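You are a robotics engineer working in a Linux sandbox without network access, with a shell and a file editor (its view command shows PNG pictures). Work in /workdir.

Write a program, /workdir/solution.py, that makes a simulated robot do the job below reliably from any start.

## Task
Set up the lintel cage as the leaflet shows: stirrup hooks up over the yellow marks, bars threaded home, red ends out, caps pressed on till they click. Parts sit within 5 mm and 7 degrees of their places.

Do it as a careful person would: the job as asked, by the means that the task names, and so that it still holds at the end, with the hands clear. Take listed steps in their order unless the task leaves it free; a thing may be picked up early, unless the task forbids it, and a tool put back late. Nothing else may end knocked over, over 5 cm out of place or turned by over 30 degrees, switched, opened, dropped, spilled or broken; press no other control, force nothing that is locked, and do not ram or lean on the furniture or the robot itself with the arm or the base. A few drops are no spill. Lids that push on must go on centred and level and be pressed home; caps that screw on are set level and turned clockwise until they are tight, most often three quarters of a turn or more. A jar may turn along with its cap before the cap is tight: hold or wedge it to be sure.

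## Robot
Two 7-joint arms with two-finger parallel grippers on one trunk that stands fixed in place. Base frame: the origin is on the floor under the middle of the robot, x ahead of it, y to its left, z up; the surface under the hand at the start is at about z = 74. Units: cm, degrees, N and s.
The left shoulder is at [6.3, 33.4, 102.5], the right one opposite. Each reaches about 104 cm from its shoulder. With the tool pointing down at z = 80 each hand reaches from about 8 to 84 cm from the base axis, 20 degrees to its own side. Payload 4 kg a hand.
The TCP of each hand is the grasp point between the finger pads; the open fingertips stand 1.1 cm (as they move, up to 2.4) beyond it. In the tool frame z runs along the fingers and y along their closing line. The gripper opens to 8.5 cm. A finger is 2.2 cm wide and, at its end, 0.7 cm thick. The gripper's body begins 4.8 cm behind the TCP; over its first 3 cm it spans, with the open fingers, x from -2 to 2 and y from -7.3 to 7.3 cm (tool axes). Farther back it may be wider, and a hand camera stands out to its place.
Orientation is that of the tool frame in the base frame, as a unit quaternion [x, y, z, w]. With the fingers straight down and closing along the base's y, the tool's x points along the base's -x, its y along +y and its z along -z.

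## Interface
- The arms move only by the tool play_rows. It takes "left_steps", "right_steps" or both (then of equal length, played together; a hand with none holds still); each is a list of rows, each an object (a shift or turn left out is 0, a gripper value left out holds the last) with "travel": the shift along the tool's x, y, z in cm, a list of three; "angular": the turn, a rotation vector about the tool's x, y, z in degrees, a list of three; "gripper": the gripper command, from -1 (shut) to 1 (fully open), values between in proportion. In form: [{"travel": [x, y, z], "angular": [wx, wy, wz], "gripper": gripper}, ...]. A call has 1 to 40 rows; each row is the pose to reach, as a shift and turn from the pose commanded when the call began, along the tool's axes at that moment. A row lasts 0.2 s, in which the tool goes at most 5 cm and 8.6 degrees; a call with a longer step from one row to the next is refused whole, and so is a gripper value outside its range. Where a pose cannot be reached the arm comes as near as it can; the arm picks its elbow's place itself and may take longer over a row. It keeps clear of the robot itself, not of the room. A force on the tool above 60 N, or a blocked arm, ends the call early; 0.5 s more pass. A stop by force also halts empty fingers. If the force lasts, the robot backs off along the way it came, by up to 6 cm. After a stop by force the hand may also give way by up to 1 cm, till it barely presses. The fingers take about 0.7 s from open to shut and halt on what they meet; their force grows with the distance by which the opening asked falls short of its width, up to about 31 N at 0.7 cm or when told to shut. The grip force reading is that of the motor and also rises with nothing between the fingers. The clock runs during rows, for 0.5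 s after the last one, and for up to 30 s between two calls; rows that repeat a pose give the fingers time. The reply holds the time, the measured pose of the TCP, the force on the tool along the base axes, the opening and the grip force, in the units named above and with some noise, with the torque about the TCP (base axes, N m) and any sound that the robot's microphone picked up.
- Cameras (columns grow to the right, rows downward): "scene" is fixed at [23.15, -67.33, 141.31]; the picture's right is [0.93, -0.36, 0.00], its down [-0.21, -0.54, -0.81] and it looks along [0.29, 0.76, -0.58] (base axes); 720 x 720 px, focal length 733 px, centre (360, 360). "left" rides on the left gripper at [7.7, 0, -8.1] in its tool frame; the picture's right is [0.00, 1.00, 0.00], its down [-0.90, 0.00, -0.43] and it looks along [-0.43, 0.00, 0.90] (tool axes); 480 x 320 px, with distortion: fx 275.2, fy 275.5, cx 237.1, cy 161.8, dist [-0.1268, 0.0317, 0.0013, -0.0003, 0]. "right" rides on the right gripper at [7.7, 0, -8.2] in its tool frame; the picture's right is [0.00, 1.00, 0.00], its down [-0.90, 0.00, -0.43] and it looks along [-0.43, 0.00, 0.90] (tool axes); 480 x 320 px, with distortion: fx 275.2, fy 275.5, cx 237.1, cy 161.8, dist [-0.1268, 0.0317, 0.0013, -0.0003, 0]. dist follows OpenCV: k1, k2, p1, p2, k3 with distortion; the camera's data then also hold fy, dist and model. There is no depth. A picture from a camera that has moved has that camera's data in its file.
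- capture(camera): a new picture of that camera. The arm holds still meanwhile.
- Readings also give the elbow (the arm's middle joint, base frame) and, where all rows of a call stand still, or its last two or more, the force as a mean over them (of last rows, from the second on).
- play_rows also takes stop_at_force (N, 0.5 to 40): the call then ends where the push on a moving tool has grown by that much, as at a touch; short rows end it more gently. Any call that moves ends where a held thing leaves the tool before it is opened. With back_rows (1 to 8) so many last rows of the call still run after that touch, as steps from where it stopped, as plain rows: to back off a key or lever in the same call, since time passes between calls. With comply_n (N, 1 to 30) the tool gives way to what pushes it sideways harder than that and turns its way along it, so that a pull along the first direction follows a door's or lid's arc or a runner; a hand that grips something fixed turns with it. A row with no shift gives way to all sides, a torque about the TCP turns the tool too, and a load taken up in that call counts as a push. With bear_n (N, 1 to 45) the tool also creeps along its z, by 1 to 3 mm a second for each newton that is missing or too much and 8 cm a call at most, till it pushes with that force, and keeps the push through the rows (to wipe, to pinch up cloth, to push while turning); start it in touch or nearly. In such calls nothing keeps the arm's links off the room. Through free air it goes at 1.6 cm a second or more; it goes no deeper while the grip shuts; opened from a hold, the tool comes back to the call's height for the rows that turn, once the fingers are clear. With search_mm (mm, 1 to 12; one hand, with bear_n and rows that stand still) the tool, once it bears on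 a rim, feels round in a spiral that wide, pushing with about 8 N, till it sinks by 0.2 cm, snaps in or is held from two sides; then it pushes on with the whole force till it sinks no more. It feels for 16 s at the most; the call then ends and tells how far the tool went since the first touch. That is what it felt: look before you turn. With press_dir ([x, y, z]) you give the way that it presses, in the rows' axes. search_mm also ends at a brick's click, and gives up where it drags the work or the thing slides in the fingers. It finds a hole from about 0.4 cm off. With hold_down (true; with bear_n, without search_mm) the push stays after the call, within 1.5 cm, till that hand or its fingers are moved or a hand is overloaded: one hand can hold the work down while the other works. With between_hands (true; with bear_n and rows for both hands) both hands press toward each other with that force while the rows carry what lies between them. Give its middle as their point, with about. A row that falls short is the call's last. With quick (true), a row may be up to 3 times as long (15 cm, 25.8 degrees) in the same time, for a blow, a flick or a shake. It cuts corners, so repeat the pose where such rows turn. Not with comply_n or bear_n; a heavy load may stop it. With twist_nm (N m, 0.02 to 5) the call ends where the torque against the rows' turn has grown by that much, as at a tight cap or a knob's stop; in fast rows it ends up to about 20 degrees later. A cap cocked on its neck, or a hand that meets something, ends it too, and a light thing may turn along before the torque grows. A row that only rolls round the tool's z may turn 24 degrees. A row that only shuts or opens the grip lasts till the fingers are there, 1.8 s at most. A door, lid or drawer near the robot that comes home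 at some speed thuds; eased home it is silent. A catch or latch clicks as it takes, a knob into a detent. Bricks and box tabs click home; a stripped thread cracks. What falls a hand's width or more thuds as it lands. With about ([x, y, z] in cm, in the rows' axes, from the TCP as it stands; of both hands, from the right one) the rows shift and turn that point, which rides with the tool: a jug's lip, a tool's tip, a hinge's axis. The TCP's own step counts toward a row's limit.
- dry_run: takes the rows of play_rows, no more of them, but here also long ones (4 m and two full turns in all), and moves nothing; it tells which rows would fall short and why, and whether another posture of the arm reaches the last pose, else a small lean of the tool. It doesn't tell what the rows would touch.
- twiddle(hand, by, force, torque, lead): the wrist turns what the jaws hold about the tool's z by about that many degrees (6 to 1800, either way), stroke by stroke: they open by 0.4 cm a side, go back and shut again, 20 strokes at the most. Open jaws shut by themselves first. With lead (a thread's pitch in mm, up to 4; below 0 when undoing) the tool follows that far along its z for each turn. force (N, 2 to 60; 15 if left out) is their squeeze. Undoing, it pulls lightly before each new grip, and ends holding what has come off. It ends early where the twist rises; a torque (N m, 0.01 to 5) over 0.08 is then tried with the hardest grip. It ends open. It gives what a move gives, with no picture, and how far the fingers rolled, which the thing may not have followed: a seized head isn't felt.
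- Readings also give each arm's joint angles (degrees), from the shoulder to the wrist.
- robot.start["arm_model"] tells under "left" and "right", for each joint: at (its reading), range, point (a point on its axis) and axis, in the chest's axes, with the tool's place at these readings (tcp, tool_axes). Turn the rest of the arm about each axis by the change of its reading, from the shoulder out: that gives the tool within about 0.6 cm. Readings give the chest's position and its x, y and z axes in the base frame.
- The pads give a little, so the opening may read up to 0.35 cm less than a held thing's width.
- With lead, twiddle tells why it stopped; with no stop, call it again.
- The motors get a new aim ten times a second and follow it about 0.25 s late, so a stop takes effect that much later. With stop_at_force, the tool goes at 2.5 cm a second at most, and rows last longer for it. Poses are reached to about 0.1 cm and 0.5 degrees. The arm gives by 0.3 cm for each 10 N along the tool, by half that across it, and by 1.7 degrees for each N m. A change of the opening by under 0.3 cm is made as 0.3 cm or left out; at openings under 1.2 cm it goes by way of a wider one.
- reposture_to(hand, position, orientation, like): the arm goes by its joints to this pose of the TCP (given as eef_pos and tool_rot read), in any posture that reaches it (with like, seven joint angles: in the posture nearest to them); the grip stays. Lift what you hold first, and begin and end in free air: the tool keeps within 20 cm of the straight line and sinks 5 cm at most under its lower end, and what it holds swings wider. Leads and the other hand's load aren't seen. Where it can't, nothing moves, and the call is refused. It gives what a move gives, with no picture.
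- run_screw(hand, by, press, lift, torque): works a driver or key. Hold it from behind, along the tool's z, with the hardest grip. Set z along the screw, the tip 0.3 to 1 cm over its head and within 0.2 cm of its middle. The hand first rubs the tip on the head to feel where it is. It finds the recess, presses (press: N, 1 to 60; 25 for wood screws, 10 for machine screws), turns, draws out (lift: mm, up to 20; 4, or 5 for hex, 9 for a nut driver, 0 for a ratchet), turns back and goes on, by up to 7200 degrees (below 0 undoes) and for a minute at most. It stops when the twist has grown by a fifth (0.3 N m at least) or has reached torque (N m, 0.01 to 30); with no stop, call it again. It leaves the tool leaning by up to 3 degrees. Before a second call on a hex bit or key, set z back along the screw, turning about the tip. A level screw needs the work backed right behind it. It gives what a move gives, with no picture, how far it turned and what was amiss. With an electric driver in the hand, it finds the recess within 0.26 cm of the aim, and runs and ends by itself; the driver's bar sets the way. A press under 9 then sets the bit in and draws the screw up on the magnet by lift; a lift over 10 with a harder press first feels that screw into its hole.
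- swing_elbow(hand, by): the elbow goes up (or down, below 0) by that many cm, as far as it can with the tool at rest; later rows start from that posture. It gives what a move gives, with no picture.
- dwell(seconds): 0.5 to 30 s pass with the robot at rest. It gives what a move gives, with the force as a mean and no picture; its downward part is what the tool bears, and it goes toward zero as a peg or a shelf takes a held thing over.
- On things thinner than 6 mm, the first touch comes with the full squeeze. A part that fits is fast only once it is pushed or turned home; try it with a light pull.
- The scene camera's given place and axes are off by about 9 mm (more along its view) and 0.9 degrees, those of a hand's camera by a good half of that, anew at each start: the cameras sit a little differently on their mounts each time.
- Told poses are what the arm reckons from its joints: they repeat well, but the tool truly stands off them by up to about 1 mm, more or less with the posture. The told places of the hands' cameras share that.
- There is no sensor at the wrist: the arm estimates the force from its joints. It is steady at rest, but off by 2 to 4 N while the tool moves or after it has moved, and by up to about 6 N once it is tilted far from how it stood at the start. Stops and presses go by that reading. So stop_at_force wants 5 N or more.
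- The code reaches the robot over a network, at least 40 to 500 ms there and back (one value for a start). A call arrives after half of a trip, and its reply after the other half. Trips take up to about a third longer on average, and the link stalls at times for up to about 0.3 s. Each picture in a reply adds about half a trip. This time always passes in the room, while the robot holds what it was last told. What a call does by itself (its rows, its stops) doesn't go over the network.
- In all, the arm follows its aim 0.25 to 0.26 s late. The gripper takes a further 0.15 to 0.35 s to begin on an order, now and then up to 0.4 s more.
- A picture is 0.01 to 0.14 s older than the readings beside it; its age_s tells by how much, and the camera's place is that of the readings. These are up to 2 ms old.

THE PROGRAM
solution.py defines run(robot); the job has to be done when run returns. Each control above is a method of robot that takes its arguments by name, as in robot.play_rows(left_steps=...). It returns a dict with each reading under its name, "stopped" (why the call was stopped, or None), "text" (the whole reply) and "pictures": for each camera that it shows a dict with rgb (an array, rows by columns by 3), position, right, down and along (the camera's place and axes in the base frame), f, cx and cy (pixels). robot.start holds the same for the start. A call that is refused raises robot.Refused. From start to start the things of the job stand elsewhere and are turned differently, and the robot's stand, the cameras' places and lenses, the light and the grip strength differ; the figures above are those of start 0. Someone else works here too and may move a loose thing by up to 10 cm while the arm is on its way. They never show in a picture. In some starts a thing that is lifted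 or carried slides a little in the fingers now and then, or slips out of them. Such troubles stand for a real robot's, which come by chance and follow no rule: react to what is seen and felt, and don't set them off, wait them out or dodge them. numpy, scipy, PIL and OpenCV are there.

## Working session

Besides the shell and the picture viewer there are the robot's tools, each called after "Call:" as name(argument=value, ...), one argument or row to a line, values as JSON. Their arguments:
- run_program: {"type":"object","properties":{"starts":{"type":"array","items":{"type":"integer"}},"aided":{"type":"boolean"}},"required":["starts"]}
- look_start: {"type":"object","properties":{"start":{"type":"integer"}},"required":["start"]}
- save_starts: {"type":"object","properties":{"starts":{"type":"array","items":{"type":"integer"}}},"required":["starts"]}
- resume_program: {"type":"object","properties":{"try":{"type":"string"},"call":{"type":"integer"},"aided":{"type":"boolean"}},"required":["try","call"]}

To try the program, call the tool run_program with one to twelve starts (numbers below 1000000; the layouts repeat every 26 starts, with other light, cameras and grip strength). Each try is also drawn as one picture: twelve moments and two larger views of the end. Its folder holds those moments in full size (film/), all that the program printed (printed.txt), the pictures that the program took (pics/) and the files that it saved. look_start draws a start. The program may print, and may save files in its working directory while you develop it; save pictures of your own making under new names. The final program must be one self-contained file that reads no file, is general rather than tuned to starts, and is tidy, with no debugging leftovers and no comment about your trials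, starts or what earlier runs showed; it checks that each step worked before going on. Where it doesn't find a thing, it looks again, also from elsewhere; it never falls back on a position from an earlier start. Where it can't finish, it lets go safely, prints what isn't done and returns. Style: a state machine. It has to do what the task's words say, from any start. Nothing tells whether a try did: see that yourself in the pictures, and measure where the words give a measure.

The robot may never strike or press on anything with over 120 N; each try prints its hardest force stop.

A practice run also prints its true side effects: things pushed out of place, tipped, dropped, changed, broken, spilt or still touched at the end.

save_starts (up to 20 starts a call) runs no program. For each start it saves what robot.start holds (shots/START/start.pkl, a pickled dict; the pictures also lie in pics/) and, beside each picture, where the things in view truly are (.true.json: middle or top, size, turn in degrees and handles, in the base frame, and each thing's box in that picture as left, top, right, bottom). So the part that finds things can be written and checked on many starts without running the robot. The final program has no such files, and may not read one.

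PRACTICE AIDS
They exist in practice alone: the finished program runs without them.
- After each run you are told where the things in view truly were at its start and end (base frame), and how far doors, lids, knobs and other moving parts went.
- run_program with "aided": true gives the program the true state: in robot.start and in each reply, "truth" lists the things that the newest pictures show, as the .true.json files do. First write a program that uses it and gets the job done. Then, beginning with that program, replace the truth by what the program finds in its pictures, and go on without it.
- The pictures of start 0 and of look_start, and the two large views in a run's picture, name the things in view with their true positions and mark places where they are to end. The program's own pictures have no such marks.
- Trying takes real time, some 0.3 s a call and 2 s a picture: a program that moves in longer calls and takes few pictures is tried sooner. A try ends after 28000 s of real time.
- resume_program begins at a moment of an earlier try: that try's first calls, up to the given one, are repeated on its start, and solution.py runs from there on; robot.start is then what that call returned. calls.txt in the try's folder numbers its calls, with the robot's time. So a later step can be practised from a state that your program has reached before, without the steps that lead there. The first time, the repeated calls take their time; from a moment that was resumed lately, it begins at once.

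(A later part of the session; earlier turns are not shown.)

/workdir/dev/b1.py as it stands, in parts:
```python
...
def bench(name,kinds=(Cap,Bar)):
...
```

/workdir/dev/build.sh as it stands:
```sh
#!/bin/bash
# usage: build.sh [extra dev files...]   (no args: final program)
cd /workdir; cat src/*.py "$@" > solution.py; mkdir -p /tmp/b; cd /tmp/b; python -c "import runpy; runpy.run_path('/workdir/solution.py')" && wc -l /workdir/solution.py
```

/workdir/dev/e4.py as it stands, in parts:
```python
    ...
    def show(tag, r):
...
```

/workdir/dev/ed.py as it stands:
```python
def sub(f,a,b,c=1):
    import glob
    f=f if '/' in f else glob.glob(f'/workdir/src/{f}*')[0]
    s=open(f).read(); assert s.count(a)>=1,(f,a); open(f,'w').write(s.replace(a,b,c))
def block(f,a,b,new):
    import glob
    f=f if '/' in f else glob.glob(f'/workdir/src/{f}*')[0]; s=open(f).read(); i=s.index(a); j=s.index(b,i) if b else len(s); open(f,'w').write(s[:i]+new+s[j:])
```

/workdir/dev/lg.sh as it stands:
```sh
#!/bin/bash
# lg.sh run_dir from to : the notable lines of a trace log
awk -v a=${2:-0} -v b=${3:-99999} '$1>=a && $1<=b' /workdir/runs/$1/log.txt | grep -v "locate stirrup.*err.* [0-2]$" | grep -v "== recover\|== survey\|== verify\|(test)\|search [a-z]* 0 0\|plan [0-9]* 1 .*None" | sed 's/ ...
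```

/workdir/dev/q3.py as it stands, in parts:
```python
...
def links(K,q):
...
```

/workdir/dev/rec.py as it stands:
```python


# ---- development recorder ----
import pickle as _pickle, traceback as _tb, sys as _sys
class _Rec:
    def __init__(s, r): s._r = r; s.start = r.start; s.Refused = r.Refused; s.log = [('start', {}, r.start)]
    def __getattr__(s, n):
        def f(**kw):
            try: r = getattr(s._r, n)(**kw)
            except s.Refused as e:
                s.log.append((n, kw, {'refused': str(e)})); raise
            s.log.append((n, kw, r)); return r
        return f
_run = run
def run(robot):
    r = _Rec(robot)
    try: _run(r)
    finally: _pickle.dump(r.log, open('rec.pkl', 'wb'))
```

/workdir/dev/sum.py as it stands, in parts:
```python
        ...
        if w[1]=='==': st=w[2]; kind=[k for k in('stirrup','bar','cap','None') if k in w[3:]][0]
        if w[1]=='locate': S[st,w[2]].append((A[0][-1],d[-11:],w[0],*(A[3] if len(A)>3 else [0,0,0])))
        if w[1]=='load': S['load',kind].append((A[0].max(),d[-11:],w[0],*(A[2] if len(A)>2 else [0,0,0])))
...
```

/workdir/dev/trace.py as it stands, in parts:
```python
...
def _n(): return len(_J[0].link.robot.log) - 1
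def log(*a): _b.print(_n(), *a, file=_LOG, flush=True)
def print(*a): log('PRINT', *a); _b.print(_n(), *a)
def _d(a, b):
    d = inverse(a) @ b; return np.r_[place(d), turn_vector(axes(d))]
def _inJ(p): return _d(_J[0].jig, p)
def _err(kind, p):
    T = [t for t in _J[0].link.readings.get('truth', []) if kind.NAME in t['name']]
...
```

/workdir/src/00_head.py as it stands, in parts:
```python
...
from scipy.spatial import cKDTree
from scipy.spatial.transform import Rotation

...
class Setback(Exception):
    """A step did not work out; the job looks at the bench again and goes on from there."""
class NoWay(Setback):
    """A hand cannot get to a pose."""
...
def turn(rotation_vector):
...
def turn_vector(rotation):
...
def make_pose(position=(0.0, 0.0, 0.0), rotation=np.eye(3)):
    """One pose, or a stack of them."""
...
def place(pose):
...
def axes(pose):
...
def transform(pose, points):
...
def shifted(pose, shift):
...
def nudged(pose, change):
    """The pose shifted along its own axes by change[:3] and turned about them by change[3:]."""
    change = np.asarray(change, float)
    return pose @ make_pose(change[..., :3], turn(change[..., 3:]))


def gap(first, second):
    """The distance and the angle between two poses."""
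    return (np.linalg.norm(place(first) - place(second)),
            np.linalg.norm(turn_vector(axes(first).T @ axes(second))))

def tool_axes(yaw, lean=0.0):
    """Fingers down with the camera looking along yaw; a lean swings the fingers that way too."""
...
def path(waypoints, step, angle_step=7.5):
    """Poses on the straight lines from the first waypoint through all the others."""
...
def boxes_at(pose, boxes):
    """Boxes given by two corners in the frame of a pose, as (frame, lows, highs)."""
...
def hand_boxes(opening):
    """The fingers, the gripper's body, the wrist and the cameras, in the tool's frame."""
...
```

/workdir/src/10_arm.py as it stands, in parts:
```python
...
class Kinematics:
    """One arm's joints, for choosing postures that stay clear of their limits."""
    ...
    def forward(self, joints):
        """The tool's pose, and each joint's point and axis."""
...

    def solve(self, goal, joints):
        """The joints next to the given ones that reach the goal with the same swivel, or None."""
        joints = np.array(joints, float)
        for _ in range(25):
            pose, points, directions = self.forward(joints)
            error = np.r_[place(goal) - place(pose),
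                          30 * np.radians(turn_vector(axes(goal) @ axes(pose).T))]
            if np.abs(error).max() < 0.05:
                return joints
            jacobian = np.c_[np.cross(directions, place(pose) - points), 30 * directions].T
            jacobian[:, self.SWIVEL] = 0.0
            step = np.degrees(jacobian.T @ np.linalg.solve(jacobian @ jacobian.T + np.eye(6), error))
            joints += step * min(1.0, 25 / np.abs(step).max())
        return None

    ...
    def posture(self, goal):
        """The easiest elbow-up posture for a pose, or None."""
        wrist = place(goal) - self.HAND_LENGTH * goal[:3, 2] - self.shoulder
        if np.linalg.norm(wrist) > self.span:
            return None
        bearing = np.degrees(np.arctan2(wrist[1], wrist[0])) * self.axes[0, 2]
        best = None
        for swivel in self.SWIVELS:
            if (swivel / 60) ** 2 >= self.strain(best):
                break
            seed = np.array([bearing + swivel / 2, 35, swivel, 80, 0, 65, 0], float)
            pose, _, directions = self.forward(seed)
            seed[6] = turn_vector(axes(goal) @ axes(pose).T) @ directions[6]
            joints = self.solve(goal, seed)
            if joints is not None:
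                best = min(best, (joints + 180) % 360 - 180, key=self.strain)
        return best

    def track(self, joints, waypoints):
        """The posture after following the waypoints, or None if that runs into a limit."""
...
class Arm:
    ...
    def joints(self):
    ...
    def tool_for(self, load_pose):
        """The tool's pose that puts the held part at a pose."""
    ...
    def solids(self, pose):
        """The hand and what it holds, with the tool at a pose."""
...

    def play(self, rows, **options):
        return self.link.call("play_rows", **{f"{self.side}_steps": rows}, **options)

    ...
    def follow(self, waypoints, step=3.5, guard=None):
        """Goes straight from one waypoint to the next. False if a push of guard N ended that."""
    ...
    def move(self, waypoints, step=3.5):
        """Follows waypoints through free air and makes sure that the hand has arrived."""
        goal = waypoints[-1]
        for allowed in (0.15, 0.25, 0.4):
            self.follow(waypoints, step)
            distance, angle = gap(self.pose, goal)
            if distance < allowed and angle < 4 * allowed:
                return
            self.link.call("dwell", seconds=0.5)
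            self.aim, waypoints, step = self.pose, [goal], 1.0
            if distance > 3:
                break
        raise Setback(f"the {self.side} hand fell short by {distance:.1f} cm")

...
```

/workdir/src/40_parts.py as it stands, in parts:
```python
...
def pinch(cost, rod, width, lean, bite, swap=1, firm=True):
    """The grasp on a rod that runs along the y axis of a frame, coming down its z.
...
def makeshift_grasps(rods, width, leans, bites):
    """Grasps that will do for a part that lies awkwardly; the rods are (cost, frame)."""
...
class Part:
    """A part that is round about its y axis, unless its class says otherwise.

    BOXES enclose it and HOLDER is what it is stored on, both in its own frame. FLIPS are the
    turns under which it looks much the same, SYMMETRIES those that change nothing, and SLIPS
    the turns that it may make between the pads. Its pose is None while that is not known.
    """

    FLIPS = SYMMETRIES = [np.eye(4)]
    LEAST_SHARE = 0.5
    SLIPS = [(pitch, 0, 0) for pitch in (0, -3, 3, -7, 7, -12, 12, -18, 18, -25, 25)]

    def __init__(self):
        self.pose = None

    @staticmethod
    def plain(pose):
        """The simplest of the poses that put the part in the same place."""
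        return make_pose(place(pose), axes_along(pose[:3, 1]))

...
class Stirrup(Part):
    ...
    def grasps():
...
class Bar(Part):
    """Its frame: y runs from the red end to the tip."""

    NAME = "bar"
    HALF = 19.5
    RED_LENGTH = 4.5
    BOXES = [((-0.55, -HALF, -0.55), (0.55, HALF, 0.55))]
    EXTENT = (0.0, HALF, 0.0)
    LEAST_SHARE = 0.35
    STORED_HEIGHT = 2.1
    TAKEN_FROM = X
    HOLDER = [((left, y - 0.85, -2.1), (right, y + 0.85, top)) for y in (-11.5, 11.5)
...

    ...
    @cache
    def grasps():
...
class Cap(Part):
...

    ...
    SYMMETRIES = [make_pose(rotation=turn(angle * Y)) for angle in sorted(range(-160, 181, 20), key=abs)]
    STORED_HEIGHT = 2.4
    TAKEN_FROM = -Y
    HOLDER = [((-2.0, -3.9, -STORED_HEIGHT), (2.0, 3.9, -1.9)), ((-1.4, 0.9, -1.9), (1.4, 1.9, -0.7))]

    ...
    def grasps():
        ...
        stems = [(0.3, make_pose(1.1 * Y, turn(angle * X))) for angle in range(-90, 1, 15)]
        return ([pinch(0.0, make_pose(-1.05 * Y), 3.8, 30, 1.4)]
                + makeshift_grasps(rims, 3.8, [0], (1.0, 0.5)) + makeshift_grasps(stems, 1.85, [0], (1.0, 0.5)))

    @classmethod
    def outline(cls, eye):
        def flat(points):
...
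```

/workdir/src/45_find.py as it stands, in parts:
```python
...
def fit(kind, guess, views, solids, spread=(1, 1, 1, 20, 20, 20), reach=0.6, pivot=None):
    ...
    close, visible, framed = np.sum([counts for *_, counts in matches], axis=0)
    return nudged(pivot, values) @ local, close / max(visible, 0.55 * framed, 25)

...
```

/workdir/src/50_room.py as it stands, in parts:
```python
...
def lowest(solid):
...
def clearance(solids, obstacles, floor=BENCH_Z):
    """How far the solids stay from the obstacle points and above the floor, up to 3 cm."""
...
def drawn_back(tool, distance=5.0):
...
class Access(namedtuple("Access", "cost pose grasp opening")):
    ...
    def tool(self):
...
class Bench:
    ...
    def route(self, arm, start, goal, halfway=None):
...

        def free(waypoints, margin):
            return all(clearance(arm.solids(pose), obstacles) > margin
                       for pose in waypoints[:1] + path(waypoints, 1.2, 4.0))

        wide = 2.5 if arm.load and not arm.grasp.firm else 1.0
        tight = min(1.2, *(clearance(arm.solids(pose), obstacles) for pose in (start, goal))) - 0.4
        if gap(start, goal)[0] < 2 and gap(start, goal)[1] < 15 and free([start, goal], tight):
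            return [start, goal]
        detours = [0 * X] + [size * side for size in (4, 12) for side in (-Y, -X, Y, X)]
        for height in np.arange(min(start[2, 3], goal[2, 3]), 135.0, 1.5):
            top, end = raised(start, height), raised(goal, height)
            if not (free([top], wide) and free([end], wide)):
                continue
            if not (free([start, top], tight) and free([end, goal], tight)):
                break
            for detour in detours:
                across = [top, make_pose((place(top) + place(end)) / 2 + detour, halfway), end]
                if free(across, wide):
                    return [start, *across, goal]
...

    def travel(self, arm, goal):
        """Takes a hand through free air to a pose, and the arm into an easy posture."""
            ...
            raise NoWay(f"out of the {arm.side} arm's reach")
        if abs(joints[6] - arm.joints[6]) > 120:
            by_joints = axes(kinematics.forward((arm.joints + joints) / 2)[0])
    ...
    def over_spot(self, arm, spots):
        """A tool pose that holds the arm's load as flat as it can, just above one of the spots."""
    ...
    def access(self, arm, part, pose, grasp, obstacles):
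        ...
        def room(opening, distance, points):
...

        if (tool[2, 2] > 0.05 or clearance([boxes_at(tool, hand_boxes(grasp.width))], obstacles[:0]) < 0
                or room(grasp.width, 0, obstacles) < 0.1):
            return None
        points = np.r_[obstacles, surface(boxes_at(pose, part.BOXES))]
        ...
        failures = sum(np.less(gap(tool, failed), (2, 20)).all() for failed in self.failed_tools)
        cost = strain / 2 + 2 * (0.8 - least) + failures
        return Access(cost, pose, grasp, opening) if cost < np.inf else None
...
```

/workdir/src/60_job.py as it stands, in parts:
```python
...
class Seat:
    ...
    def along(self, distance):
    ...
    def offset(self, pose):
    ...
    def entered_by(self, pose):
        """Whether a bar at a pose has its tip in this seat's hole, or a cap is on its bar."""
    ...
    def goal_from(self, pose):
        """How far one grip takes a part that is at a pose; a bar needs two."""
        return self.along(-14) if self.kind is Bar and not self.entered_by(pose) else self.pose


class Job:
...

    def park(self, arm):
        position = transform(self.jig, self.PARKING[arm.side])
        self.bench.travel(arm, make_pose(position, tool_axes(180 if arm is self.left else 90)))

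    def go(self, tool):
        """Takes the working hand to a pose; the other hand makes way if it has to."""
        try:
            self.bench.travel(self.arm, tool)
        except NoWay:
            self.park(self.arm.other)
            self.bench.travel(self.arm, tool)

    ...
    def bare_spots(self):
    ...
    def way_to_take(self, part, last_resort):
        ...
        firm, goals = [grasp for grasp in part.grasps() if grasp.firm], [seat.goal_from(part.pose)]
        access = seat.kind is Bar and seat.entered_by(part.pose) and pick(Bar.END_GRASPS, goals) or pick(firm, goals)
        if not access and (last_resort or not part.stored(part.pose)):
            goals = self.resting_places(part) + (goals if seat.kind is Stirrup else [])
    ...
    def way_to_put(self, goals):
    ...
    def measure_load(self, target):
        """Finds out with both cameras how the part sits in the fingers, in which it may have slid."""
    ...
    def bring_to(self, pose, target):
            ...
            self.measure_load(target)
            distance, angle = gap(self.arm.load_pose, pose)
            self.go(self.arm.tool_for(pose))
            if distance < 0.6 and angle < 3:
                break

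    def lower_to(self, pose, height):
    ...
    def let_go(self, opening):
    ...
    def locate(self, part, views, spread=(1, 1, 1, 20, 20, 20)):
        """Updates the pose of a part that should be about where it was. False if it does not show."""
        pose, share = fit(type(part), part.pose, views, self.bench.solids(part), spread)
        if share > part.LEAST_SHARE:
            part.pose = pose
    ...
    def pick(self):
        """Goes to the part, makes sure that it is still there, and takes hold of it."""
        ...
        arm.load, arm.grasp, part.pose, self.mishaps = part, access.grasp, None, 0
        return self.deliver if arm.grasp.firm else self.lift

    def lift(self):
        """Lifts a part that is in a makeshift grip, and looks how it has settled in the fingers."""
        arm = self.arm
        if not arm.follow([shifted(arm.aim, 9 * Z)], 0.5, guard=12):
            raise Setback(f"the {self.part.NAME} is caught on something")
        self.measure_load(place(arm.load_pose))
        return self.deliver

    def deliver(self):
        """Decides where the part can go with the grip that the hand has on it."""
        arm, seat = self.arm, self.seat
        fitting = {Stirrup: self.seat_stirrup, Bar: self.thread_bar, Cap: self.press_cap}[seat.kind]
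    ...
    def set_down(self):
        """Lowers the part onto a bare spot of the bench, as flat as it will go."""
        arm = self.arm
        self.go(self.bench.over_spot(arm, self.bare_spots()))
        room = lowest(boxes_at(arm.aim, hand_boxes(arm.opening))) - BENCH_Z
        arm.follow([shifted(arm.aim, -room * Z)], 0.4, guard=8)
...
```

```bash
cd /workdir; python - <<'E'
exec(open('dev/ed.py').read())
# rounding drift
sub('00','''    change = np.asarray(change, float)
    return pose @ make_pose(change[..., :3], turn(change[..., 3:]))
''','''    change = np.asarray(change, float)
    return pose @ make_pose(change[..., :3], turn(change[..., 3:]))


def squared(pose):
    """The pose without the rounding errors that have built up in its axes."""
    return make_pose(place(pose), turn(turn_vector(axes(pose))))
''')
sub('45','    return nudged(pivot, values) @ local, close','    return squared(nudged(pivot, values) @ local), close')
# links
sub('10','''    def solve(self, goal, joints):''','''    def links(self, joints):
        """Points along the middle of the arm, from the shoulder to the gripper."""
        points = self.forward(joints)[1]
        return np.linspace(points[[1, 3, 5]], points[[3, 5, 6]], 10).reshape(-1, 3)

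    def solve(self, goal, joints):''')
sub('10','''        if np.linalg.norm(wrist) > self.span:
''','''        if np.linalg.norm(wrist) > self.span or wrist[2] + self.shoulder[2] < BENCH_Z + 15:
''')
sub('10','''    def play(self, rows''','''    def elbow_room(self, joints):
        """How far the arm is from the other arm in a posture, from middle to middle."""
        return cdist(self.kinematics.links(joints), self.other.kinematics.links(self.other.joints)).min()

    def play(self, rows''')
sub('00','from scipy.spatial.transform','from scipy.spatial.distance import cdist\nfrom scipy.spatial.transform')
sub('10','            if distance > 3:\n','            if distance > 3 or np.linalg.norm(self.force) > 15:\n')
sub('50','''        if abs(joints[6] - arm.joints[6]) > 120:''','''        if arm.elbow_room(joints) < min(16.0, arm.elbow_room(arm.joints)):
            raise NoWay(f"the {arm.other.side} arm is in the way")
        if abs(joints[6] - arm.joints[6]) > 120:''')
sub('50','''            if joints is not None:
                cost = arm''','''            if joints is not None and arm.elbow_room(joints) > 19:
                cost = arm''')
# route: floor only counts aloft
sub('50','''        def free(waypoints, margin):
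            return all(clearance(arm.solids(pose), obstacles) > margin
                       for pose in waypoints[:1] + path(waypoints, 1.2, 4.0))

        wide = 2.5 if arm.load and not arm.grasp.firm else 1.0
        tight = min(1.2, *(clearance(arm.solids(pose), obstacles) for pose in (start, goal))) - 0.4
        if gap(start, goal)[0] < 2 and gap(start, goal)[1] < 15 and free([start, goal], tight):
            return [start, goal]
''','''        def room(waypoints, floor):
            return (clearance(arm.solids(pose), obstacles, floor)
                    for pose in waypoints[:1] + path(waypoints, 1.2, 4.0))

        def wide(*waypoints):
            margin = 2.5 if arm.load and not arm.grasp.firm else 1.0
            return all(distance > margin for distance in room(list(waypoints), BENCH_Z))

        def passable(end, *waypoints):
            margin = min(1.2, *room([end], 0.0)) - 0.4
            return all(distance > margin for distance in room([end, *waypoints], 0.0))

        if np.less(gap(start, goal), (2, 15)).all() and (passable(start, goal) or passable(goal, start)):
            return [start, goal]
''')
sub('50','''            if not (free([top], wide) and free([end], wide)):
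                continue
            if not (free([start, top], tight) and free([end, goal], tight)):
''','''            if not (wide(top) and wide(end)):
                continue
            if not (passable(start, top) and passable(goal, end)):
''')
sub('50','if free(across, wide):','if wide(*across):')
sub('50','''    def travel(self, arm, goal):''','''    def way_out(self, arm):
        """The clearest way to lift a load from where it lies: straight up, or first out from under something."""
        obstacles = self.obstacles()

        def closeness(way):
            if arm.kinematics.track(arm.joints, way) is None:
                return np.inf
            return sum(max(0.0, 0.7 - clearance(arm.solids(pose), obstacles, floor=0.0)) ** 2
                       for pose in path(way + [shifted(way[-1], 7 * Z)], 0.5))

        sides = [0 * X] + [5 * turn(angle * Z) @ X + 0.3 * Z for angle in range(0, 360, 30)]
        return min(([arm.aim, shifted(arm.aim, side), shifted(arm.aim, side + 9 * Z)] for side in sides),
                   key=closeness)[1:]

    def travel(self, arm, goal):''')
sub('50','''        if (tool[2, 2] > 0.05 or clearance([boxes_at(tool, hand_boxes(grasp.width))], obstacles[:0]) < 0
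                or room(grasp.width, 0, obstacles) < 0.1):
''','''        if (tool[2, 2] > 0.05 or lowest(boxes_at(tool, hand_boxes(grasp.width))) < BENCH_Z
                or room(grasp.width, 0, obstacles) < 0.1
                or cdist([place(drawn_back(tool, Kinematics.HAND_LENGTH))], obstacles).min() < 11):
''')
sub('50','cost = strain / 2 + 2 * (0.8 - least) + failures','cost = strain / 2 + 6 * (1 + tool[2, 2]) ** 2 + 2 * (0.8 - least) + failures')
# parts
sub('40','''    the turns that it may make between the pads. Its pose is None while that is not known.
''','''    the turns that it may make between the pads. SLIDES are shifts along it that hardly show.
    Its pose is None while that is not known.
''')
sub('40','''    LEAST_SHARE = 0.5
''','''    LEAST_SHARE = 0.5
    SLIDES = (0,)
''')
sub('40','''    LEAST_SHARE = 0.35
''','''    LEAST_SHARE = 0.35
    SLIDES = (0, -1, 1, -2, 2)
''')
sub('40','''    STORED_HEIGHT = 2.4
''','''    SLIPS = [(pitch, 0, 0) for pitch in sorted(range(-88, 89, 8), key=abs)]
    LEAST_SHARE = 0.62
    STORED_HEIGHT = 2.4
''')
sub('40','''                + makeshift_grasps(rims, 3.8, [0], (1.0, 0.5)) + makeshift_grasps(stems, 1.85, [0], (1.0, 0.5)))
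''','''                + makeshift_grasps(rims, 3.8, [0], (1.0, 0.5))
                + makeshift_grasps(stems, 1.85, [0], (1.0, 0.5))
                + makeshift_grasps(ends, 2 * Cap.HALF, (0, -30, 30), (0.6, 0.3)))
''')
sub('40','''        return ([pinch(0.0, make_pose(-1.05 * Y), 3.8''','''        ends = [(0.5, make_pose(rotation=turn(90 * Z)))]
        return ([pinch(0.0, make_pose(-1.05 * Y), 3.8''')
# job
sub('60','''        """How far one grip takes a part that is at a pose; a bar needs two."""
        return self.along(-14) if self.kind is Bar and not self.entered_by(pose) else self.pose
''','''        """How far one grip has to take a part that is at a pose; a bar needs two."""
        if self.kind is not Bar:
            return self.pose
        return self.along(np.clip(self.offset(pose)[1] + 4, -14, 0) if self.entered_by(pose) else -14)
''')
sub('60','''        access = seat.kind is Bar and seat.entered_by(part.pose) and pick(Bar.END_GRASPS, goals) or pick(firm, goals)
        if not access and''','''        if seat.kind is Bar and seat.entered_by(part.pose):
            return pick(Bar.END_GRASPS, [seat.pose]) or pick(part.grasps(), goals)
        access = pick(firm, goals)
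        if not access and''')
sub('60','''            distance, angle = gap(self.arm.load_pose, pose)
            self.go(self.arm.tool_for(pose))
            if distance < 0.6 and angle < 3:
                break
''','''            settled = np.less(gap(self.arm.load_pose, pose), (0.6, 3)).all()
            if not (settled or self.way_to_put([self.access.pose])):
                raise Setback(f"the {self.part.NAME} has shifted too far in the fingers")
            self.go(self.arm.tool_for(pose))
            if settled:
                break
''')
sub('60','''        pose, share = fit(type(part), part.pose, views, self.bench.solids(part), spread)
        if share''','''        pose, share = None, -1.0
        for slide in part.SLIDES:
            result = fit(type(part), part.pose @ make_pose(slide * Y), views, self.bench.solids(part), spread)
            if result[1] > share + 0.08:
                pose, share = result
        if share''')
sub('60','''        return self.deliver if arm.grasp.firm else self.lift
''','''        free = arm.grasp.firm and any(gap(arm.load_pose, holder)[0] < 1 for holder in self.holders[type(part)])
        return self.deliver if free or self.seat.entered_by(arm.load_pose) else self.lift
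''')
block('60','    def lift(self):','    def deliver','''    def lift(self):
        """Lifts a part that has strayed from its holder, and looks how it has settled in the fingers."""
        arm, start = self.arm, self.arm.aim
        if not arm.follow(self.bench.way_out(arm), 0.5, guard=12):
            arm.follow([start], 0.5, guard=20)
            self.let_go(self.access.opening)
            raise Setback(f"the {self.part.NAME} is caught on something")
        self.measure_load(place(arm.load_pose))
        return self.deliver

''')
sub('60','''        self.go(self.bench.over_spot(arm, self.bare_spots()))
''','''        if self.mishaps < self.TRIES_PER_GRIP + 4:
            self.go(self.bench.over_spot(arm, self.bare_spots()))
''')
sub('60','"""Lowers the part onto a bare spot of the bench, as flat as it will go."""','"""Lowers the part onto a bare spot of the bench; if there is no way to one, where it is."""')
block('60','    def park(self','    def go(','''    def park(self, arm):
        """Takes a hand out of the way, if need be first sideways away from the other arm."""
        yaw, outward = (180, Y) if arm is self.left else (90, -Y)
        goal = make_pose(transform(self.jig, self.PARKING[arm.side]), tool_axes(yaw))
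        try:
            self.bench.travel(arm, goal)
        except NoWay:
            self.bench.travel(arm, shifted(arm.aim, 12 * outward))
            self.bench.travel(arm, goal)

''')
E
sed -i "s/S\[st,w\[2\]\].append((A\[0\]\[-1\]/S[st,w[2]].append((A[0].max()/" dev/sum.py
dev/lg.sh 025_start11 495 616 | grep -v "locate cap.* \[ *8\.[0-9]* -[0-9.]* -[01].* 90$" | grep -v "locate bar.* -3[56]\.[0-9]* -1\..* 90$" | cut -c1-130; dev/lg.sh 025_start6 268 296 | grep -v "locate cap.* \[ *8\.[0-9]* -[0-9.]* -[01].* 90$" | grep -v "locate bar.* -3[56]\.[0-9]* -1\..* 90$" | head -8| cut -c1-130
```

```text
497 load [0.72] 1 change [-0.03 -0.3 0.2 -0.23 0.01 0.35] err [-0.02 -0.11 -0.06] 90
500 DROPPED bar [ -3.14 -26.1 9.53 0.02 -0.01 0.26]
500 == thread_bar upper near bar
503 load [0.69] 11 change [-0.01 0.11 -1.01 6.44 -0.05 0.15] err [0.02 1.59 0.11] 96
505 let go [ -3.06 -16.1 9.59 -0.05 0.27 -0.12] F [-1.91 -2. -1.2 ] err [ 0.06 1.63 -0.01] 89
509 == pick upper near bar
513 locate bar [0.62] [ -3.19 -16.09 9.56 0.76 0.04 -0.65] err [0.03 1.66 0.06] 91
516 == thread_bar upper near bar
518 let go [-3.16 -1.1 9.76 0.35 0.05 0. ] F [-4.51 -6.17 3.61] err [0.03 1.57 0.26] 90
522 locate bar [0.57] [-3.21 -1.07 9.59 0.21 0.04 0.16] err [-0.01 1.6 0.1 ] 90
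522 PRINT verify: the upper near bar does not sit in its place
543 search bar 1 1 views 6
543 locate bar [0.73] [-3.14 -2.57 9.49 0.13 0.19 0.33] err [ 0.06 0.1 -0. ] 90
543 locate cap [0.86] [ 9.88 -14.89 -1.91 -21.13 -16.97 105.14] err [ 0.12 0.07 -0.01] 70
543 plan 73 9 cpu 0.2 None
543 == pick upper far cap
548 == press_cap upper far cap
554 load [0.85] 1 change [-0.01 0.09 0.05 2.52 0.04 0.01] err [ 0.05 0.08 -0.02] 91
557 DROPPED cap [ 3.12 -22.18 9.5 -0.22 0.04 -0.04]
557 == press_cap upper far cap
560 ! snap F [ -8.4 -19.1 3.6]
561 let go [ 3.04 -20.5 9.81 -3.8 1.71 -0.09] F [ 0.56 -3.66 0.8 ] err [0.05 1.15 0.31] 91
567 locate cap [0.26] [ 3.04 -20.5 9.81 -3.81 0.04 -0.04] err [-0.05 1.14 0.31] 90
567 PRINT verify: the upper far cap does not sit in its place
585 locate cap [0.85] [ 9.9 -14.92 -1.95 -19.14 -21.37 103.59] err [ 0.13 0.04 -0.04] 70
585 search cap 1 1 views 6
585 locate cap [0.91] [ 3.14 -21.56 9.48 0.46 -1.15 0.18] err [ 0.05 0.08 -0.02] 90
585 plan 73 10 cpu 0.2 None
585 plan 73 10 cpu 0.2 None
585 plan 73 0 cpu 0.2 None
585 PRINT choose: there is no way to take hold of a cap
601 search cap 1 0 views 6
615 search cap 1 1 views 6
615 locate cap [0.92] [ 9.91 -14.92 -1.9 -19.44 -18.26 105.76] err [0.15 0.04 0. ] 70
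615 plan 73 10 cpu 0.2 None
615 plan 73 10 cpu 0.2 None
615 plan 73 0 cpu 0.2 None
615 PRINT choose: there is no way to take hold of a cap
268 load [0.81] 1 change [ 0.01 -0.02 -0.06 1.05 -0.01 0.06] err [ 0.07 0.05 -0.02] 90
271 DROPPED cap [ 3.13 -23.85 1.34 0.06 0.09 -0.14]
291 search cap 1 1 views 6
291 locate cap [0.91] [ 3.09 -23.62 -1.89 -20.88 0.07 0.07] err [ 0.07 -0.01 0.02] 70
291 == pick lower far cap
293 locate cap [1.0] [ 3.09 -23.55 -1.94 -20.69 0.07 0.04] err [ 0.07 0.06 -0.03] 70
296 == press_cap lower far cap
296 PRINT press_cap: no clear way for the right hand
```

```bash
cd /workdir; echo "
DROP_KINDS = ('bar','cap'); SEED = 0" > dev/cfg.py; python - <<'E'
exec(open('dev/ed.py').read())
sub('/workdir/dev/trace.py',"def print(*a): log('PRINT', *a); _b.print(_n(), *a)","""_P = []
def print(*a):
    log('PRINT', *a)
    if '(test)' not in a[0] and _P[-2:] != [a, a]: _b.print(_n(), *a)
    _P.append(a)""")
E
dev/build.sh dev/trace.py dev/drop.py dev/cfg.py dev/rec.py
```

```text
2019 /workdir/solution.py
```

Call:
run_program(
  starts=[2,3,6,7,12,13],
  aided=true,
)

```text
start 2: the program ran to its end; ended at 1714 s after 815 calls; force stops 0; side effects: none; picture: runs/027_start2/film.png
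truly, at the start (base frame, cm): lintel stirrup middle [49.0, 38.8, 80.3], turned -89.0 degrees; lintel stirrup middle [49.1, 33.9, 80.3], turned -89.0 degrees; lintel stirrup middle [49.2, 28.9, 80.3], turned -89.0 degrees; lintel stirrup middle [49.3, 23.9, 80.3], turned -89.0 degrees; lintel stirrup middle [49.5, 18.9, 80.3], turned -89.0 degrees; red-ended bar middle [46.3, -10.1, 76.1], turned -179.0 degrees; red-ended bar middle [50.1, -10.0, 76.1], turned 1.0 degrees; red-ended bar middle [54.1, -9.9, 76.1], turned 1.0 degrees; red-ended bar middle [58.3, -9.8, 76.1], turned -179.0 degrees; mushroom cap middle [76.0, -2.3, 76.4], turned 177.0 degrees; mushroom cap middle [76.2, -10.1, 76.4], turned 177.0 degrees; mushroom cap middle [76.4, -17.9, 76.4], turned 177.0 degrees; mushroom cap middle [76.6, -25.7, 76.4], turned 177.0 degrees
truly, at the end (base frame, cm): lintel stirrup middle [66.6, 37.3, 83.0], turned -89.0 degrees; lintel stirrup middle [66.7, 32.0, 83.0], turned 91.0 degrees; lintel stirrup middle [66.7, 26.6, 83.0], turned -89.0 degrees; lintel stirrup middle [66.9, 21.1, 83.0], turned 91.0 degrees; lintel stirrup middle [67.2, 15.4, 83.0], turned -88.0 degrees; red-ended bar middle [63.7, 23.6, 87.0], turned -179.0 degrees; red-ended bar middle [70.0, 23.8, 87.0], turned 1.0 degrees; red-ended bar middle [63.7, 23.6, 78.8], turned 1.0 degrees; red-ended bar middle [70.0, 23.8, 78.8], turned -179.0 degrees; mushroom cap middle [64.2, 4.7, 87.0], turned -179.0 degrees; mushroom cap middle [64.2, 4.8, 78.8], turned 1.0 degrees; mushroom cap middle [70.4, 4.9, 87.0], turned 1.0 degrees; mushroom cap middle [70.4, 4.9, 78.8], turned -179.0 degrees
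284 verify: the lower near bar does not sit in its place
326 recover: out of the right arm's reach
755 lay_down: the cap has shifted too far in the fingers
815 The cage is set up.

start 3: the program ran to its end; ended at 1674 s after 765 calls; force stops 0; side effects: none; picture: runs/027_start3/film.png
truly, at the start (base frame, cm): lintel stirrup middle [40.0, 30.7, 80.3], turned -90.0 degrees; lintel stirrup middle [40.0, 25.7, 80.3], turned -90.0 degrees; lintel stirrup middle [40.0, 20.7, 80.3], turned -90.0 degrees; lintel stirrup middle [40.0, 15.7, 80.3], turned -90.0 degrees; lintel stirrup middle [39.9, 10.7, 80.3], turned -90.0 degrees; red-ended bar middle [35.9, -18.1, 76.1], turned 180.0 degrees; red-ended bar middle [39.8, -18.1, 76.1], turned 0.0 degrees; red-ended bar middle [43.8, -18.2, 76.1], turned 0.0 degrees; red-ended bar middle [47.9, -18.2, 76.1], turned 180.0 degrees; mushroom cap middle [65.9, -11.2, 76.4], turned 176.0 degrees; mushroom cap middle [65.9, -19.0, 76.4], turned 176.0 degrees; mushroom cap middle [65.8, -26.8, 76.4], turned 176.0 degrees; mushroom cap middle [65.8, -34.6, 76.4], turned 176.0 degrees
truly, at the end (base frame, cm): lintel stirrup middle [57.6, 28.7, 83.0], turned -90.0 degrees; lintel stirrup middle [57.5, 23.1, 83.0], turned 90.0 degrees; lintel stirrup middle [57.5, 17.7, 83.0], turned -90.0 degrees; lintel stirrup middle [57.4, 12.2, 83.0], turned 90.0 degrees; lintel stirrup middle [57.5, 6.7, 83.0], turned -90.0 degrees; red-ended bar middle [54.3, 15.1, 87.0], turned 0.0 degrees; red-ended bar middle [60.6, 15.1, 87.0], turned 0.0 degrees; red-ended bar middle [54.3, 15.1, 78.8], turned 0.0 degrees; red-ended bar middle [60.6, 15.1, 78.8], turned 180.0 degrees; mushroom cap middle [54.3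, -3.8, 87.0], turned 180.0 degrees; mushroom cap middle [60.5, -3.8, 87.0], turned 180.0 degrees; mushroom cap middle [54.3, -3.8, 78.8], turned 0.0 degrees; mushroom cap middle [60.5, -3.8, 78.8], turned 180.0 degrees
470 thread_bar: the bar has run against something
765 The cage is set up.

start 6: the program ran to its end; ended at 2279 s after 1107 calls; force stops 0; side effects: none; picture: runs/027_start6/film.png
truly, at the start (base frame, cm): lintel stirrup middle [41.9, 32.9, 80.3], turned -88.0 degrees; lintel stirrup middle [42.0, 27.9, 80.3], turned -88.0 degrees; lintel stirrup middle [42.2, 22.9, 80.3], turned -88.0 degrees; lintel stirrup middle [42.4, 17.9, 80.3], turned -88.0 degrees; lintel stirrup middle [42.5, 12.9, 80.3], turned -88.0 degrees; red-ended bar middle [39.6, -16.1, 76.1], turned -178.0 degrees; red-ended bar middle [43.4, -16.0, 76.1], turned 2.0 degrees; red-ended bar middle [47.4, -15.8, 76.1], turned 2.0 degrees; red-ended bar middle [51.6, -15.7, 76.1], turned -178.0 degrees; mushroom cap middle [69.2, -8.1, 76.4], turned 178.0 degrees; mushroom cap middle [69.5, -15.9, 76.4], turned 178.0 degrees; mushroom cap middle [69.7, -23.7, 76.4], turned 178.0 degrees; mushroom cap middle [70.0, -31.5, 76.4], turned 178.0 degrees
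truly, at the end (base frame, cm): lintel stirrup middle [59.5, 31.8, 83.0], turned -88.0 degrees; lintel stirrup middle [59.6, 26.0, 83.0], turned 92.0 degrees; lintel stirrup middle [59.7, 20.5, 83.0], turned -88.0 degrees; lintel stirrup middle [59.9, 15.0, 83.0], turned 93.0 degrees; lintel stirrup middle [60.1, 9.5, 83.0], turned -88.0 degrees; red-ended bar middle [56.8, 17.8, 87.0], turned -178.0 degrees; red-ended bar middle [63.0, 18.0, 87.0], turned 2.0 degrees; red-ended bar middle [56.8, 17.8, 78.8], turned 2.0 degrees; red-ended bar middle [63.0, 18.0, 78.8], turned -178.0 degrees; mushroom cap middle [57.4, -1.1, 87.0], turned 2.0 degrees; mushroom cap middle [57.4, -1.1, 78.8], turned -178.0 degrees; mushroom cap middle [63.6, -0.9, 78.8], turned 3.0 degrees; mushroom cap middle [63.6, -0.9, 87.0], turned -178.0 degrees
394 pick: the right arm cannot change its posture
427 lay_down: the cap has shifted too far in the fingers
486 pick: the cap is no longer where it was
487 recover: out of the right arm's reach
765 set_down: out of the right arm's reach
766 recover: out of the right arm's reach
798 lay_down: the cap has shifted too far in the fingers
843 lay_down: the right arm cannot change its posture
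845 lay_down: the right arm cannot change its posture
1107 The cage is set up.

start 7: the program ran to its end; ended at 1252 s after 649 calls; force stops 0; side effects: none; picture: runs/027_start7/film.png
truly, at the start (base frame, cm): lintel stirrup middle [40.2, 44.3, 80.3], turned -86.0 degrees; lintel stirrup middle [40.5, 39.3, 80.3], turned -86.0 degrees; lintel stirrup middle [40.8, 34.3, 80.3], turned -86.0 degrees; lintel stirrup middle [41.2, 29.3, 80.3], turned -86.0 degrees; lintel stirrup middle [41.5, 24.3, 80.3], turned -86.0 degrees; red-ended bar middle [39.5, -4.8, 76.1], turned -176.0 degrees; red-ended bar middle [43.3, -4.5, 76.1], turned 4.0 degrees; red-ended bar middle [47.3, -4.3, 76.1], turned 4.0 degrees; red-ended bar middle [51.4, -4.0, 76.1], turned -176.0 degrees; mushroom cap middle [68.9, 4.2, 76.4], turned 180.0 degrees; mushroom cap middle [69.4, -3.6, 76.4], turned 180.0 degrees; mushroom cap middle [69.9, -11.4, 76.4], turned 180.0 degrees; mushroom cap middle [70.4, -19.2, 76.4], turned 180.0 degrees
truly, at the end (base frame, cm): lintel stirrup middle [57.8, 43.4, 83.0], turned -86.0 degrees; lintel stirrup middle [58.1, 37.8, 83.0], turned 94.0 degrees; lintel stirrup middle [58.5, 32.6, 83.0], turned -86.0 degrees; lintel stirrup middle [58.9, 27.1, 83.0], turned 94.0 degrees; lintel stirrup middle [59.3, 21.7, 83.0], turned -86.0 degrees; red-ended bar middle [39.5, -4.8, 76.1], turned -176.0 degrees; red-ended bar middle [45.4, -5.4, 76.1], turned 4.0 degrees; red-ended bar middle [55.5, 29.6, 78.8], turned 4.0 degrees; red-ended bar middle [61.8, 30.0, 78.8], turned -176.0 degrees; mushroom cap middle [68.9, 4.2, 76.4], turned 180.0 degrees; mushroom cap middle [56.8, 10.8, 78.8], turned 4.0 degrees; mushroom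 cap middle [59.9, -2.1, 75.5], turned 102.0 degrees; mushroom cap middle [63.0, 11.2, 78.8], turned -176.0 degrees
454 pick: the fingers did not close on the bar as they should
475 pick: the fingers did not close on the bar as they should
649 Not done: upper far bar, upper near bar, upper far cap, upper near cap

start 12: the program ran to its end; ended at 1212 s after 629 calls; force stops 0; side effects: none; picture: runs/027_start12/film.png
truly, at the start (base frame, cm): lintel stirrup middle [48.5, 42.6, 80.3], turned -92.0 degrees; lintel stirrup middle [48.3, 37.6, 80.3], turned -92.0 degrees; lintel stirrup middle [48.1, 32.6, 80.3], turned -92.0 degrees; lintel stirrup middle [48.0, 27.6, 80.3], turned -92.0 degrees; lintel stirrup middle [47.8, 22.6, 80.3], turned -92.0 degrees; red-ended bar middle [42.9, -6.2, 76.1], turned 178.0 degrees; red-ended bar middle [46.7, -6.3, 76.1], turned -2.0 degrees; red-ended bar middle [50.7, -6.4, 76.1], turned -2.0 degrees; red-ended bar middle [54.8, -6.6, 76.1], turned 178.0 degrees; mushroom cap middle [73.0, -0.2, 76.4], turned 174.0 degrees; mushroom cap middle [72.7, -8.0, 76.4], turned 174.0 degrees; mushroom cap middle [72.4, -15.8, 76.4], turned 174.0 degrees; mushroom cap middle [72.2, -23.6, 76.4], turned 174.0 degrees
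truly, at the end (base frame, cm): lintel stirrup middle [66.0, 39.9, 83.0], turned -92.0 degrees; lintel stirrup middle [65.8, 34.5, 83.0], turned 88.0 degrees; lintel stirrup middle [65.5, 28.9, 83.0], turned -92.0 degrees; lintel stirrup middle [65.2, 23.6, 83.0], turned 87.0 degrees; lintel stirrup middle [65.2, 18.0, 83.0], turned -92.0 degrees; red-ended bar middle [62.3, 26.5, 87.0], turned -2.0 degrees; red-ended bar middle [68.5, 26.3, 87.0], turned 178.0 degrees; red-ended bar middle [62.3, 26.5, 78.8], turned -2.0 degrees; red-ended bar middle [68.6, 26.3, 78.8], turned 178.0 degrees; mushroom cap middle [61.7, 7.6, 87.0], turned 4.0 degrees; mushroom cap middle [67.9, 7.4, 87.0], turned 178.0 degrees; mushroom cap middle [61.7, 7.6, 78.8], turned 178.0 degrees; mushroom cap middle [67.9, 7.4, 78.8], turned 178.0 degrees
606 verify: the upper near cap does not sit in its place
629 The cage is set up.

start 13: the program ran to its end; ended at 2649 s after 1092 calls; force stops 0; side effects: none; picture: runs/027_start13/film.png
truly, at the start (base frame, cm): lintel stirrup middle [54.8, 30.1, 80.3], turned -96.0 degrees; lintel stirrup middle [54.2, 25.1, 80.3], turned -96.0 degrees; lintel stirrup middle [53.7, 20.2, 80.3], turned -96.0 degrees; lintel stirrup middle [53.1, 15.2, 80.3], turned -96.0 degrees; lintel stirrup middle [52.6, 10.2, 80.3], turned -96.0 degrees; red-ended bar middle [45.5, -18.1, 76.1], turned 174.0 degrees; red-ended bar middle [49.3, -18.5, 76.1], turned -6.0 degrees; red-ended bar middle [53.3, -18.9, 76.1], turned -6.0 degrees; red-ended bar middle [57.4, -19.4, 76.1], turned 174.0 degrees; mushroom cap middle [76.0, -14.3, 76.4], turned 170.0 degrees; mushroom cap middle [75.2, -22.1, 76.4], turned 170.0 degrees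; mushroom cap middle [74.3, -29.9, 76.4], turned 170.0 degrees; mushroom cap middle [73.4, -37.6, 76.4], turned 170.0 degrees
truly, at the end (base frame, cm): lintel stirrup middle [72.0, 26.5, 83.0], turned -96.0 degrees; lintel stirrup middle [71.3, 20.9, 83.0], turned 84.0 degrees; lintel stirrup middle [70.7, 15.5, 83.0], turned -96.0 degrees; lintel stirrup middle [70.1, 10.0, 83.0], turned 84.0 degrees; lintel stirrup middle [69.6, 4.5, 83.0], turned -97.0 degrees; red-ended bar middle [67.4, 13.0, 87.0], turned -6.0 degrees; red-ended bar middle [73.5, 12.3, 87.0], turned -6.0 degrees; red-ended bar middle [67.4, 13.0, 78.8], turned -6.0 degrees; red-ended bar middle [73.5, 12.3, 78.8], turned 174.0 degrees; mushroom cap middle [65.3, -5.8, 87.0], turned 174.0 degrees; mushroom cap middle [71.5, -6.4, 87.0], turned 174.0 degrees; mushroom cap middle [65.3, -5.8, 78.8], turned -6.0 degrees; mushroom cap middle [71.4, -6.4, 78.8], turned -6.0 degrees
189 verify: the lower far bar does not sit in its place
218 verify: the lower far bar does not sit in its place
354 pick: the cap is no longer where it was
507 thread_bar: stopped in row 4 (right hand): the held thing left the tool
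577 thread_bar: the bar has run against something
696 thread_bar: the bar has run against something
697 thread_bar: stopped in row 3 (right hand): the held thing left the tool
787 thread_bar: the bar has run against something
798 verify: the upper near bar does not sit in its place
889 lay_down: the cap has shifted too far in the fingers
1033 lay_down: the cap has shifted too far in the fingers
1092 The cage is set up.
```

```bash
cd /workdir; cat > dev/lf.sh <<'E'
#!/bin/bash
/workdir/dev/lg.sh "$@" | grep -v "locate cap.* \[ *8\.[0-9]* -[0-9.]* -[01].* 90$" | grep -v "locate bar.*\[ *-\(9\|13\|17\|21\)\.[0-9]* -3[56]\.[0-9]* -1\..* 90$" | grep -v "search [a-z]* 1 1\|snap" | sed 's/stopped in row \([0-9]*\) (right hand): the force on the tool change.*None/guard \1/' | cut -c1-140
E
chmod +x dev/lf.sh; dev/lf.sh 027_start7 425 570; dev/lf.sh 027_start13 160 250
```

```text
426 == thread_bar upper far bar
429 DROPPED bar [ -7.48 -41.26 5.43 0.1 0.03 0.07]
449 locate bar [0.82, 0.7, 0.7, 0.68, 0.69] [-15.48 -36.83 -1.73 -0.16 -0.06 0.36] err [ 0.02 0.19 -0.37] 90
449 locate cap [0.78] [ -0.76 -34.61 -2.01 -9.32 -21.3 94.08] err [ 0.06 0.01 -0.06] 70
449 == pick upper far bar
451 locate bar [0.96, 0.96, 0.93, 0.92, 0.94] [-15.45 -36.8 -1.79 0.71 -0.06 0.38] err [ 0.05 0.22 -0.43] 90
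454 PRINT pick: the fingers did not close on the bar as they should
470 locate bar [0.9, 0.86, 0.79, 0.75, 0.75] [-15.45 -36.93 -1.72 -0.28 0.03 0.26] err [ 0.04 0.09 -0.36] 90
470 locate cap [0.9] [ -0.83 -34.71 -2.04 -8.99 -20.46 94.18] err [-0.02 -0.09 -0.09] 70
470 == pick upper far bar
472 locate bar [0.95, 0.93, 0.9, 0.92, 0.88] [-15.45 -36.9 -1.78 0.67 0.03 0.41] err [ 0.04 0.12 -0.42] 90
475 PRINT pick: the fingers did not close on the bar as they should
495 locate bar [0.88, 0.83, 0.78, 0.72, 0.74] [-15.45 -36.95 -1.7 -0.19 0.03 0.29] err [ 0.04 0.07 -0.34] 90
495 locate cap [0.9] [ -0.83 -34.7 -2.04 -6.58 -24.51 94.61] err [-0.01 -0.08 -0.09] 70
495 == pick upper far bar
497 locate bar [0.94, 0.93, 0.89, 0.9, 0.94] [-15.48 -36.92 -1.76 0.7 0.03 0.44] err [ 0.02 0.1 -0.4 ] 90
500 PRINT pick: the fingers did not close on the bar as they should
516 locate bar [0.91, 0.86, 0.77, 0.72, 0.73] [-15.44 -36.96 -1.74 -0.24 0.11 0.26] err [ 0.06 0.05 -0.38] 90
516 locate cap [0.87] [ -0.78 -34.69 -2.07 -9.66 -21.65 94.04] err [ 0.04 -0.07 -0.12] 70
516 == pick upper far bar
518 locate bar [0.91, 0.91, 0.92, 0.88, 0.86] [-15.45 -36.93 -1.79 0.74 0.11 0.37] err [ 0.04 0.09 -0.43] 90
521 PRINT pick: the fingers did not close on the bar as they should
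539 locate bar [0.87, 0.84, 0.76, 0.73, 0.72] [-15.44 -36.96 -1.72 -0.19 -0. 0.29] err [ 0.05 0.06 -0.36] 90
539 locate cap [0.88] [ -0.81 -34.72 -2.02 -5.21 -24.06 94.99] err [ 0.01 -0.1 -0.06] 70
539 == pick upper far bar
541 locate bar [0.97, 0.93, 0.95, 0.92, 0.93] [-15.45 -36.93 -1.79 0.58 -0. 0.38] err [ 0.04 0.09 -0.43] 90
544 PRINT pick: the fingers did not close on the bar as they should
560 locate bar [0.9, 0.89, 0.79, 0.74, 0.76] [-15.45 -36.98 -1.73 -0.23 -0.22 0.28] err [ 0.04 0.04 -0.38] 90
560 locate cap [0.9] [ -0.78 -34.69 -2.07 -9.88 -24.9 93.87] err [ 0.03 -0.07 -0.12] 70
560 == pick upper far bar
562 locate bar [0.96, 0.96, 0.94, 0.95, 0.91] [-15.5 -36.96 -1.8 0.51 -0.22 0.41] err [-0.01 0.06 -0.44] 90
565 PRINT pick: the fingers did not close on the bar as they should
167 load [0.74] 2 change [-0.11 0.44 -0.04 0.2 0.03 0.4 ] err [-0.11 0.4 -0.02] 90
171 let go [ 3.15 -15.22 1.28 -0.12 0.12 -0. ] F [-0.33 -1.54 1.4 ] err [-0.02 0.4 -0.03] 91
173 == pick lower far bar
175 locate bar [0.76, 0.62, 0.61, 0.57, 0.48] [ 3. -15.15 1.24 0.42 0.02 -0.18] err [-0.07 0.49 -0.07] 90
178 == thread_bar lower far bar
180 DROPPED bar [ 3.14 -9.57 1.13 -0.32 0.12 0.11]
180 == thread_bar lower far bar
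183 load [0.66] 11 change [-0.39 0.7 0.3 0.47 0.01 1.13] err [-0.3 2.94 0.21] 90
185 let go [ 2.98 -0.46 1.31 0.06 0.26 0.44] F [ 0.76 -0.52 1.8 ] err [-0.16 2.9 0. ] 90
189 locate bar [0.43, 0.56, 0.42, 0.62, 0.41] [ 2.95 -1.55 1.25 0.23 0.04 0.1 ] err [-0.19 1.81 -0.06] 90
189 PRINT verify: the lower far bar does not sit in its place
207 locate bar [0.62, 0.58, 0.53, 0.58, 0.52] [ 3.12 -3.26 1.37 0.4 -0.04 0.36] err [-0.02 0.1 0.07] 90
207 == pick lower far bar
209 locate bar [0.4, 0.23, 0.42, 0.16, 0.19] [ 3.04 -3.18 1.34 0.51 -0.04 -0.17] err [-0.1 0.18 0.04] 90
212 == thread_bar lower far bar
213 ! guard 6 F [ 1. -0.3 0.2]
214 let go [ 3.13 -2.57 1.18 -0.09 0.21 0.14] F [ 1.63 -2.04 -0.8 ] err [ 0.05 0.29 -0.12] 90
218 locate bar [0.28, 0.23, 0.28, 0.23, 0.17] [ 3.13 -2.57 1.18 -0.09 0.02 0.14] err [ 0.05 0.29 -0.12] 90
218 PRINT verify: the lower far bar does not sit in its place
232 locate bar [0.63, 0.53, 0.51, 0.55, 0.47] [ 3.06 -2.67 1.4 0.27 -0.03 0.33] err [-0.03 0.19 0.1 ] 90
232 == pick lower near bar
237 == thread_bar lower near bar
239 DROPPED bar [-13.76 -36.5 1.47 0.7 -0.16 0.11]
```

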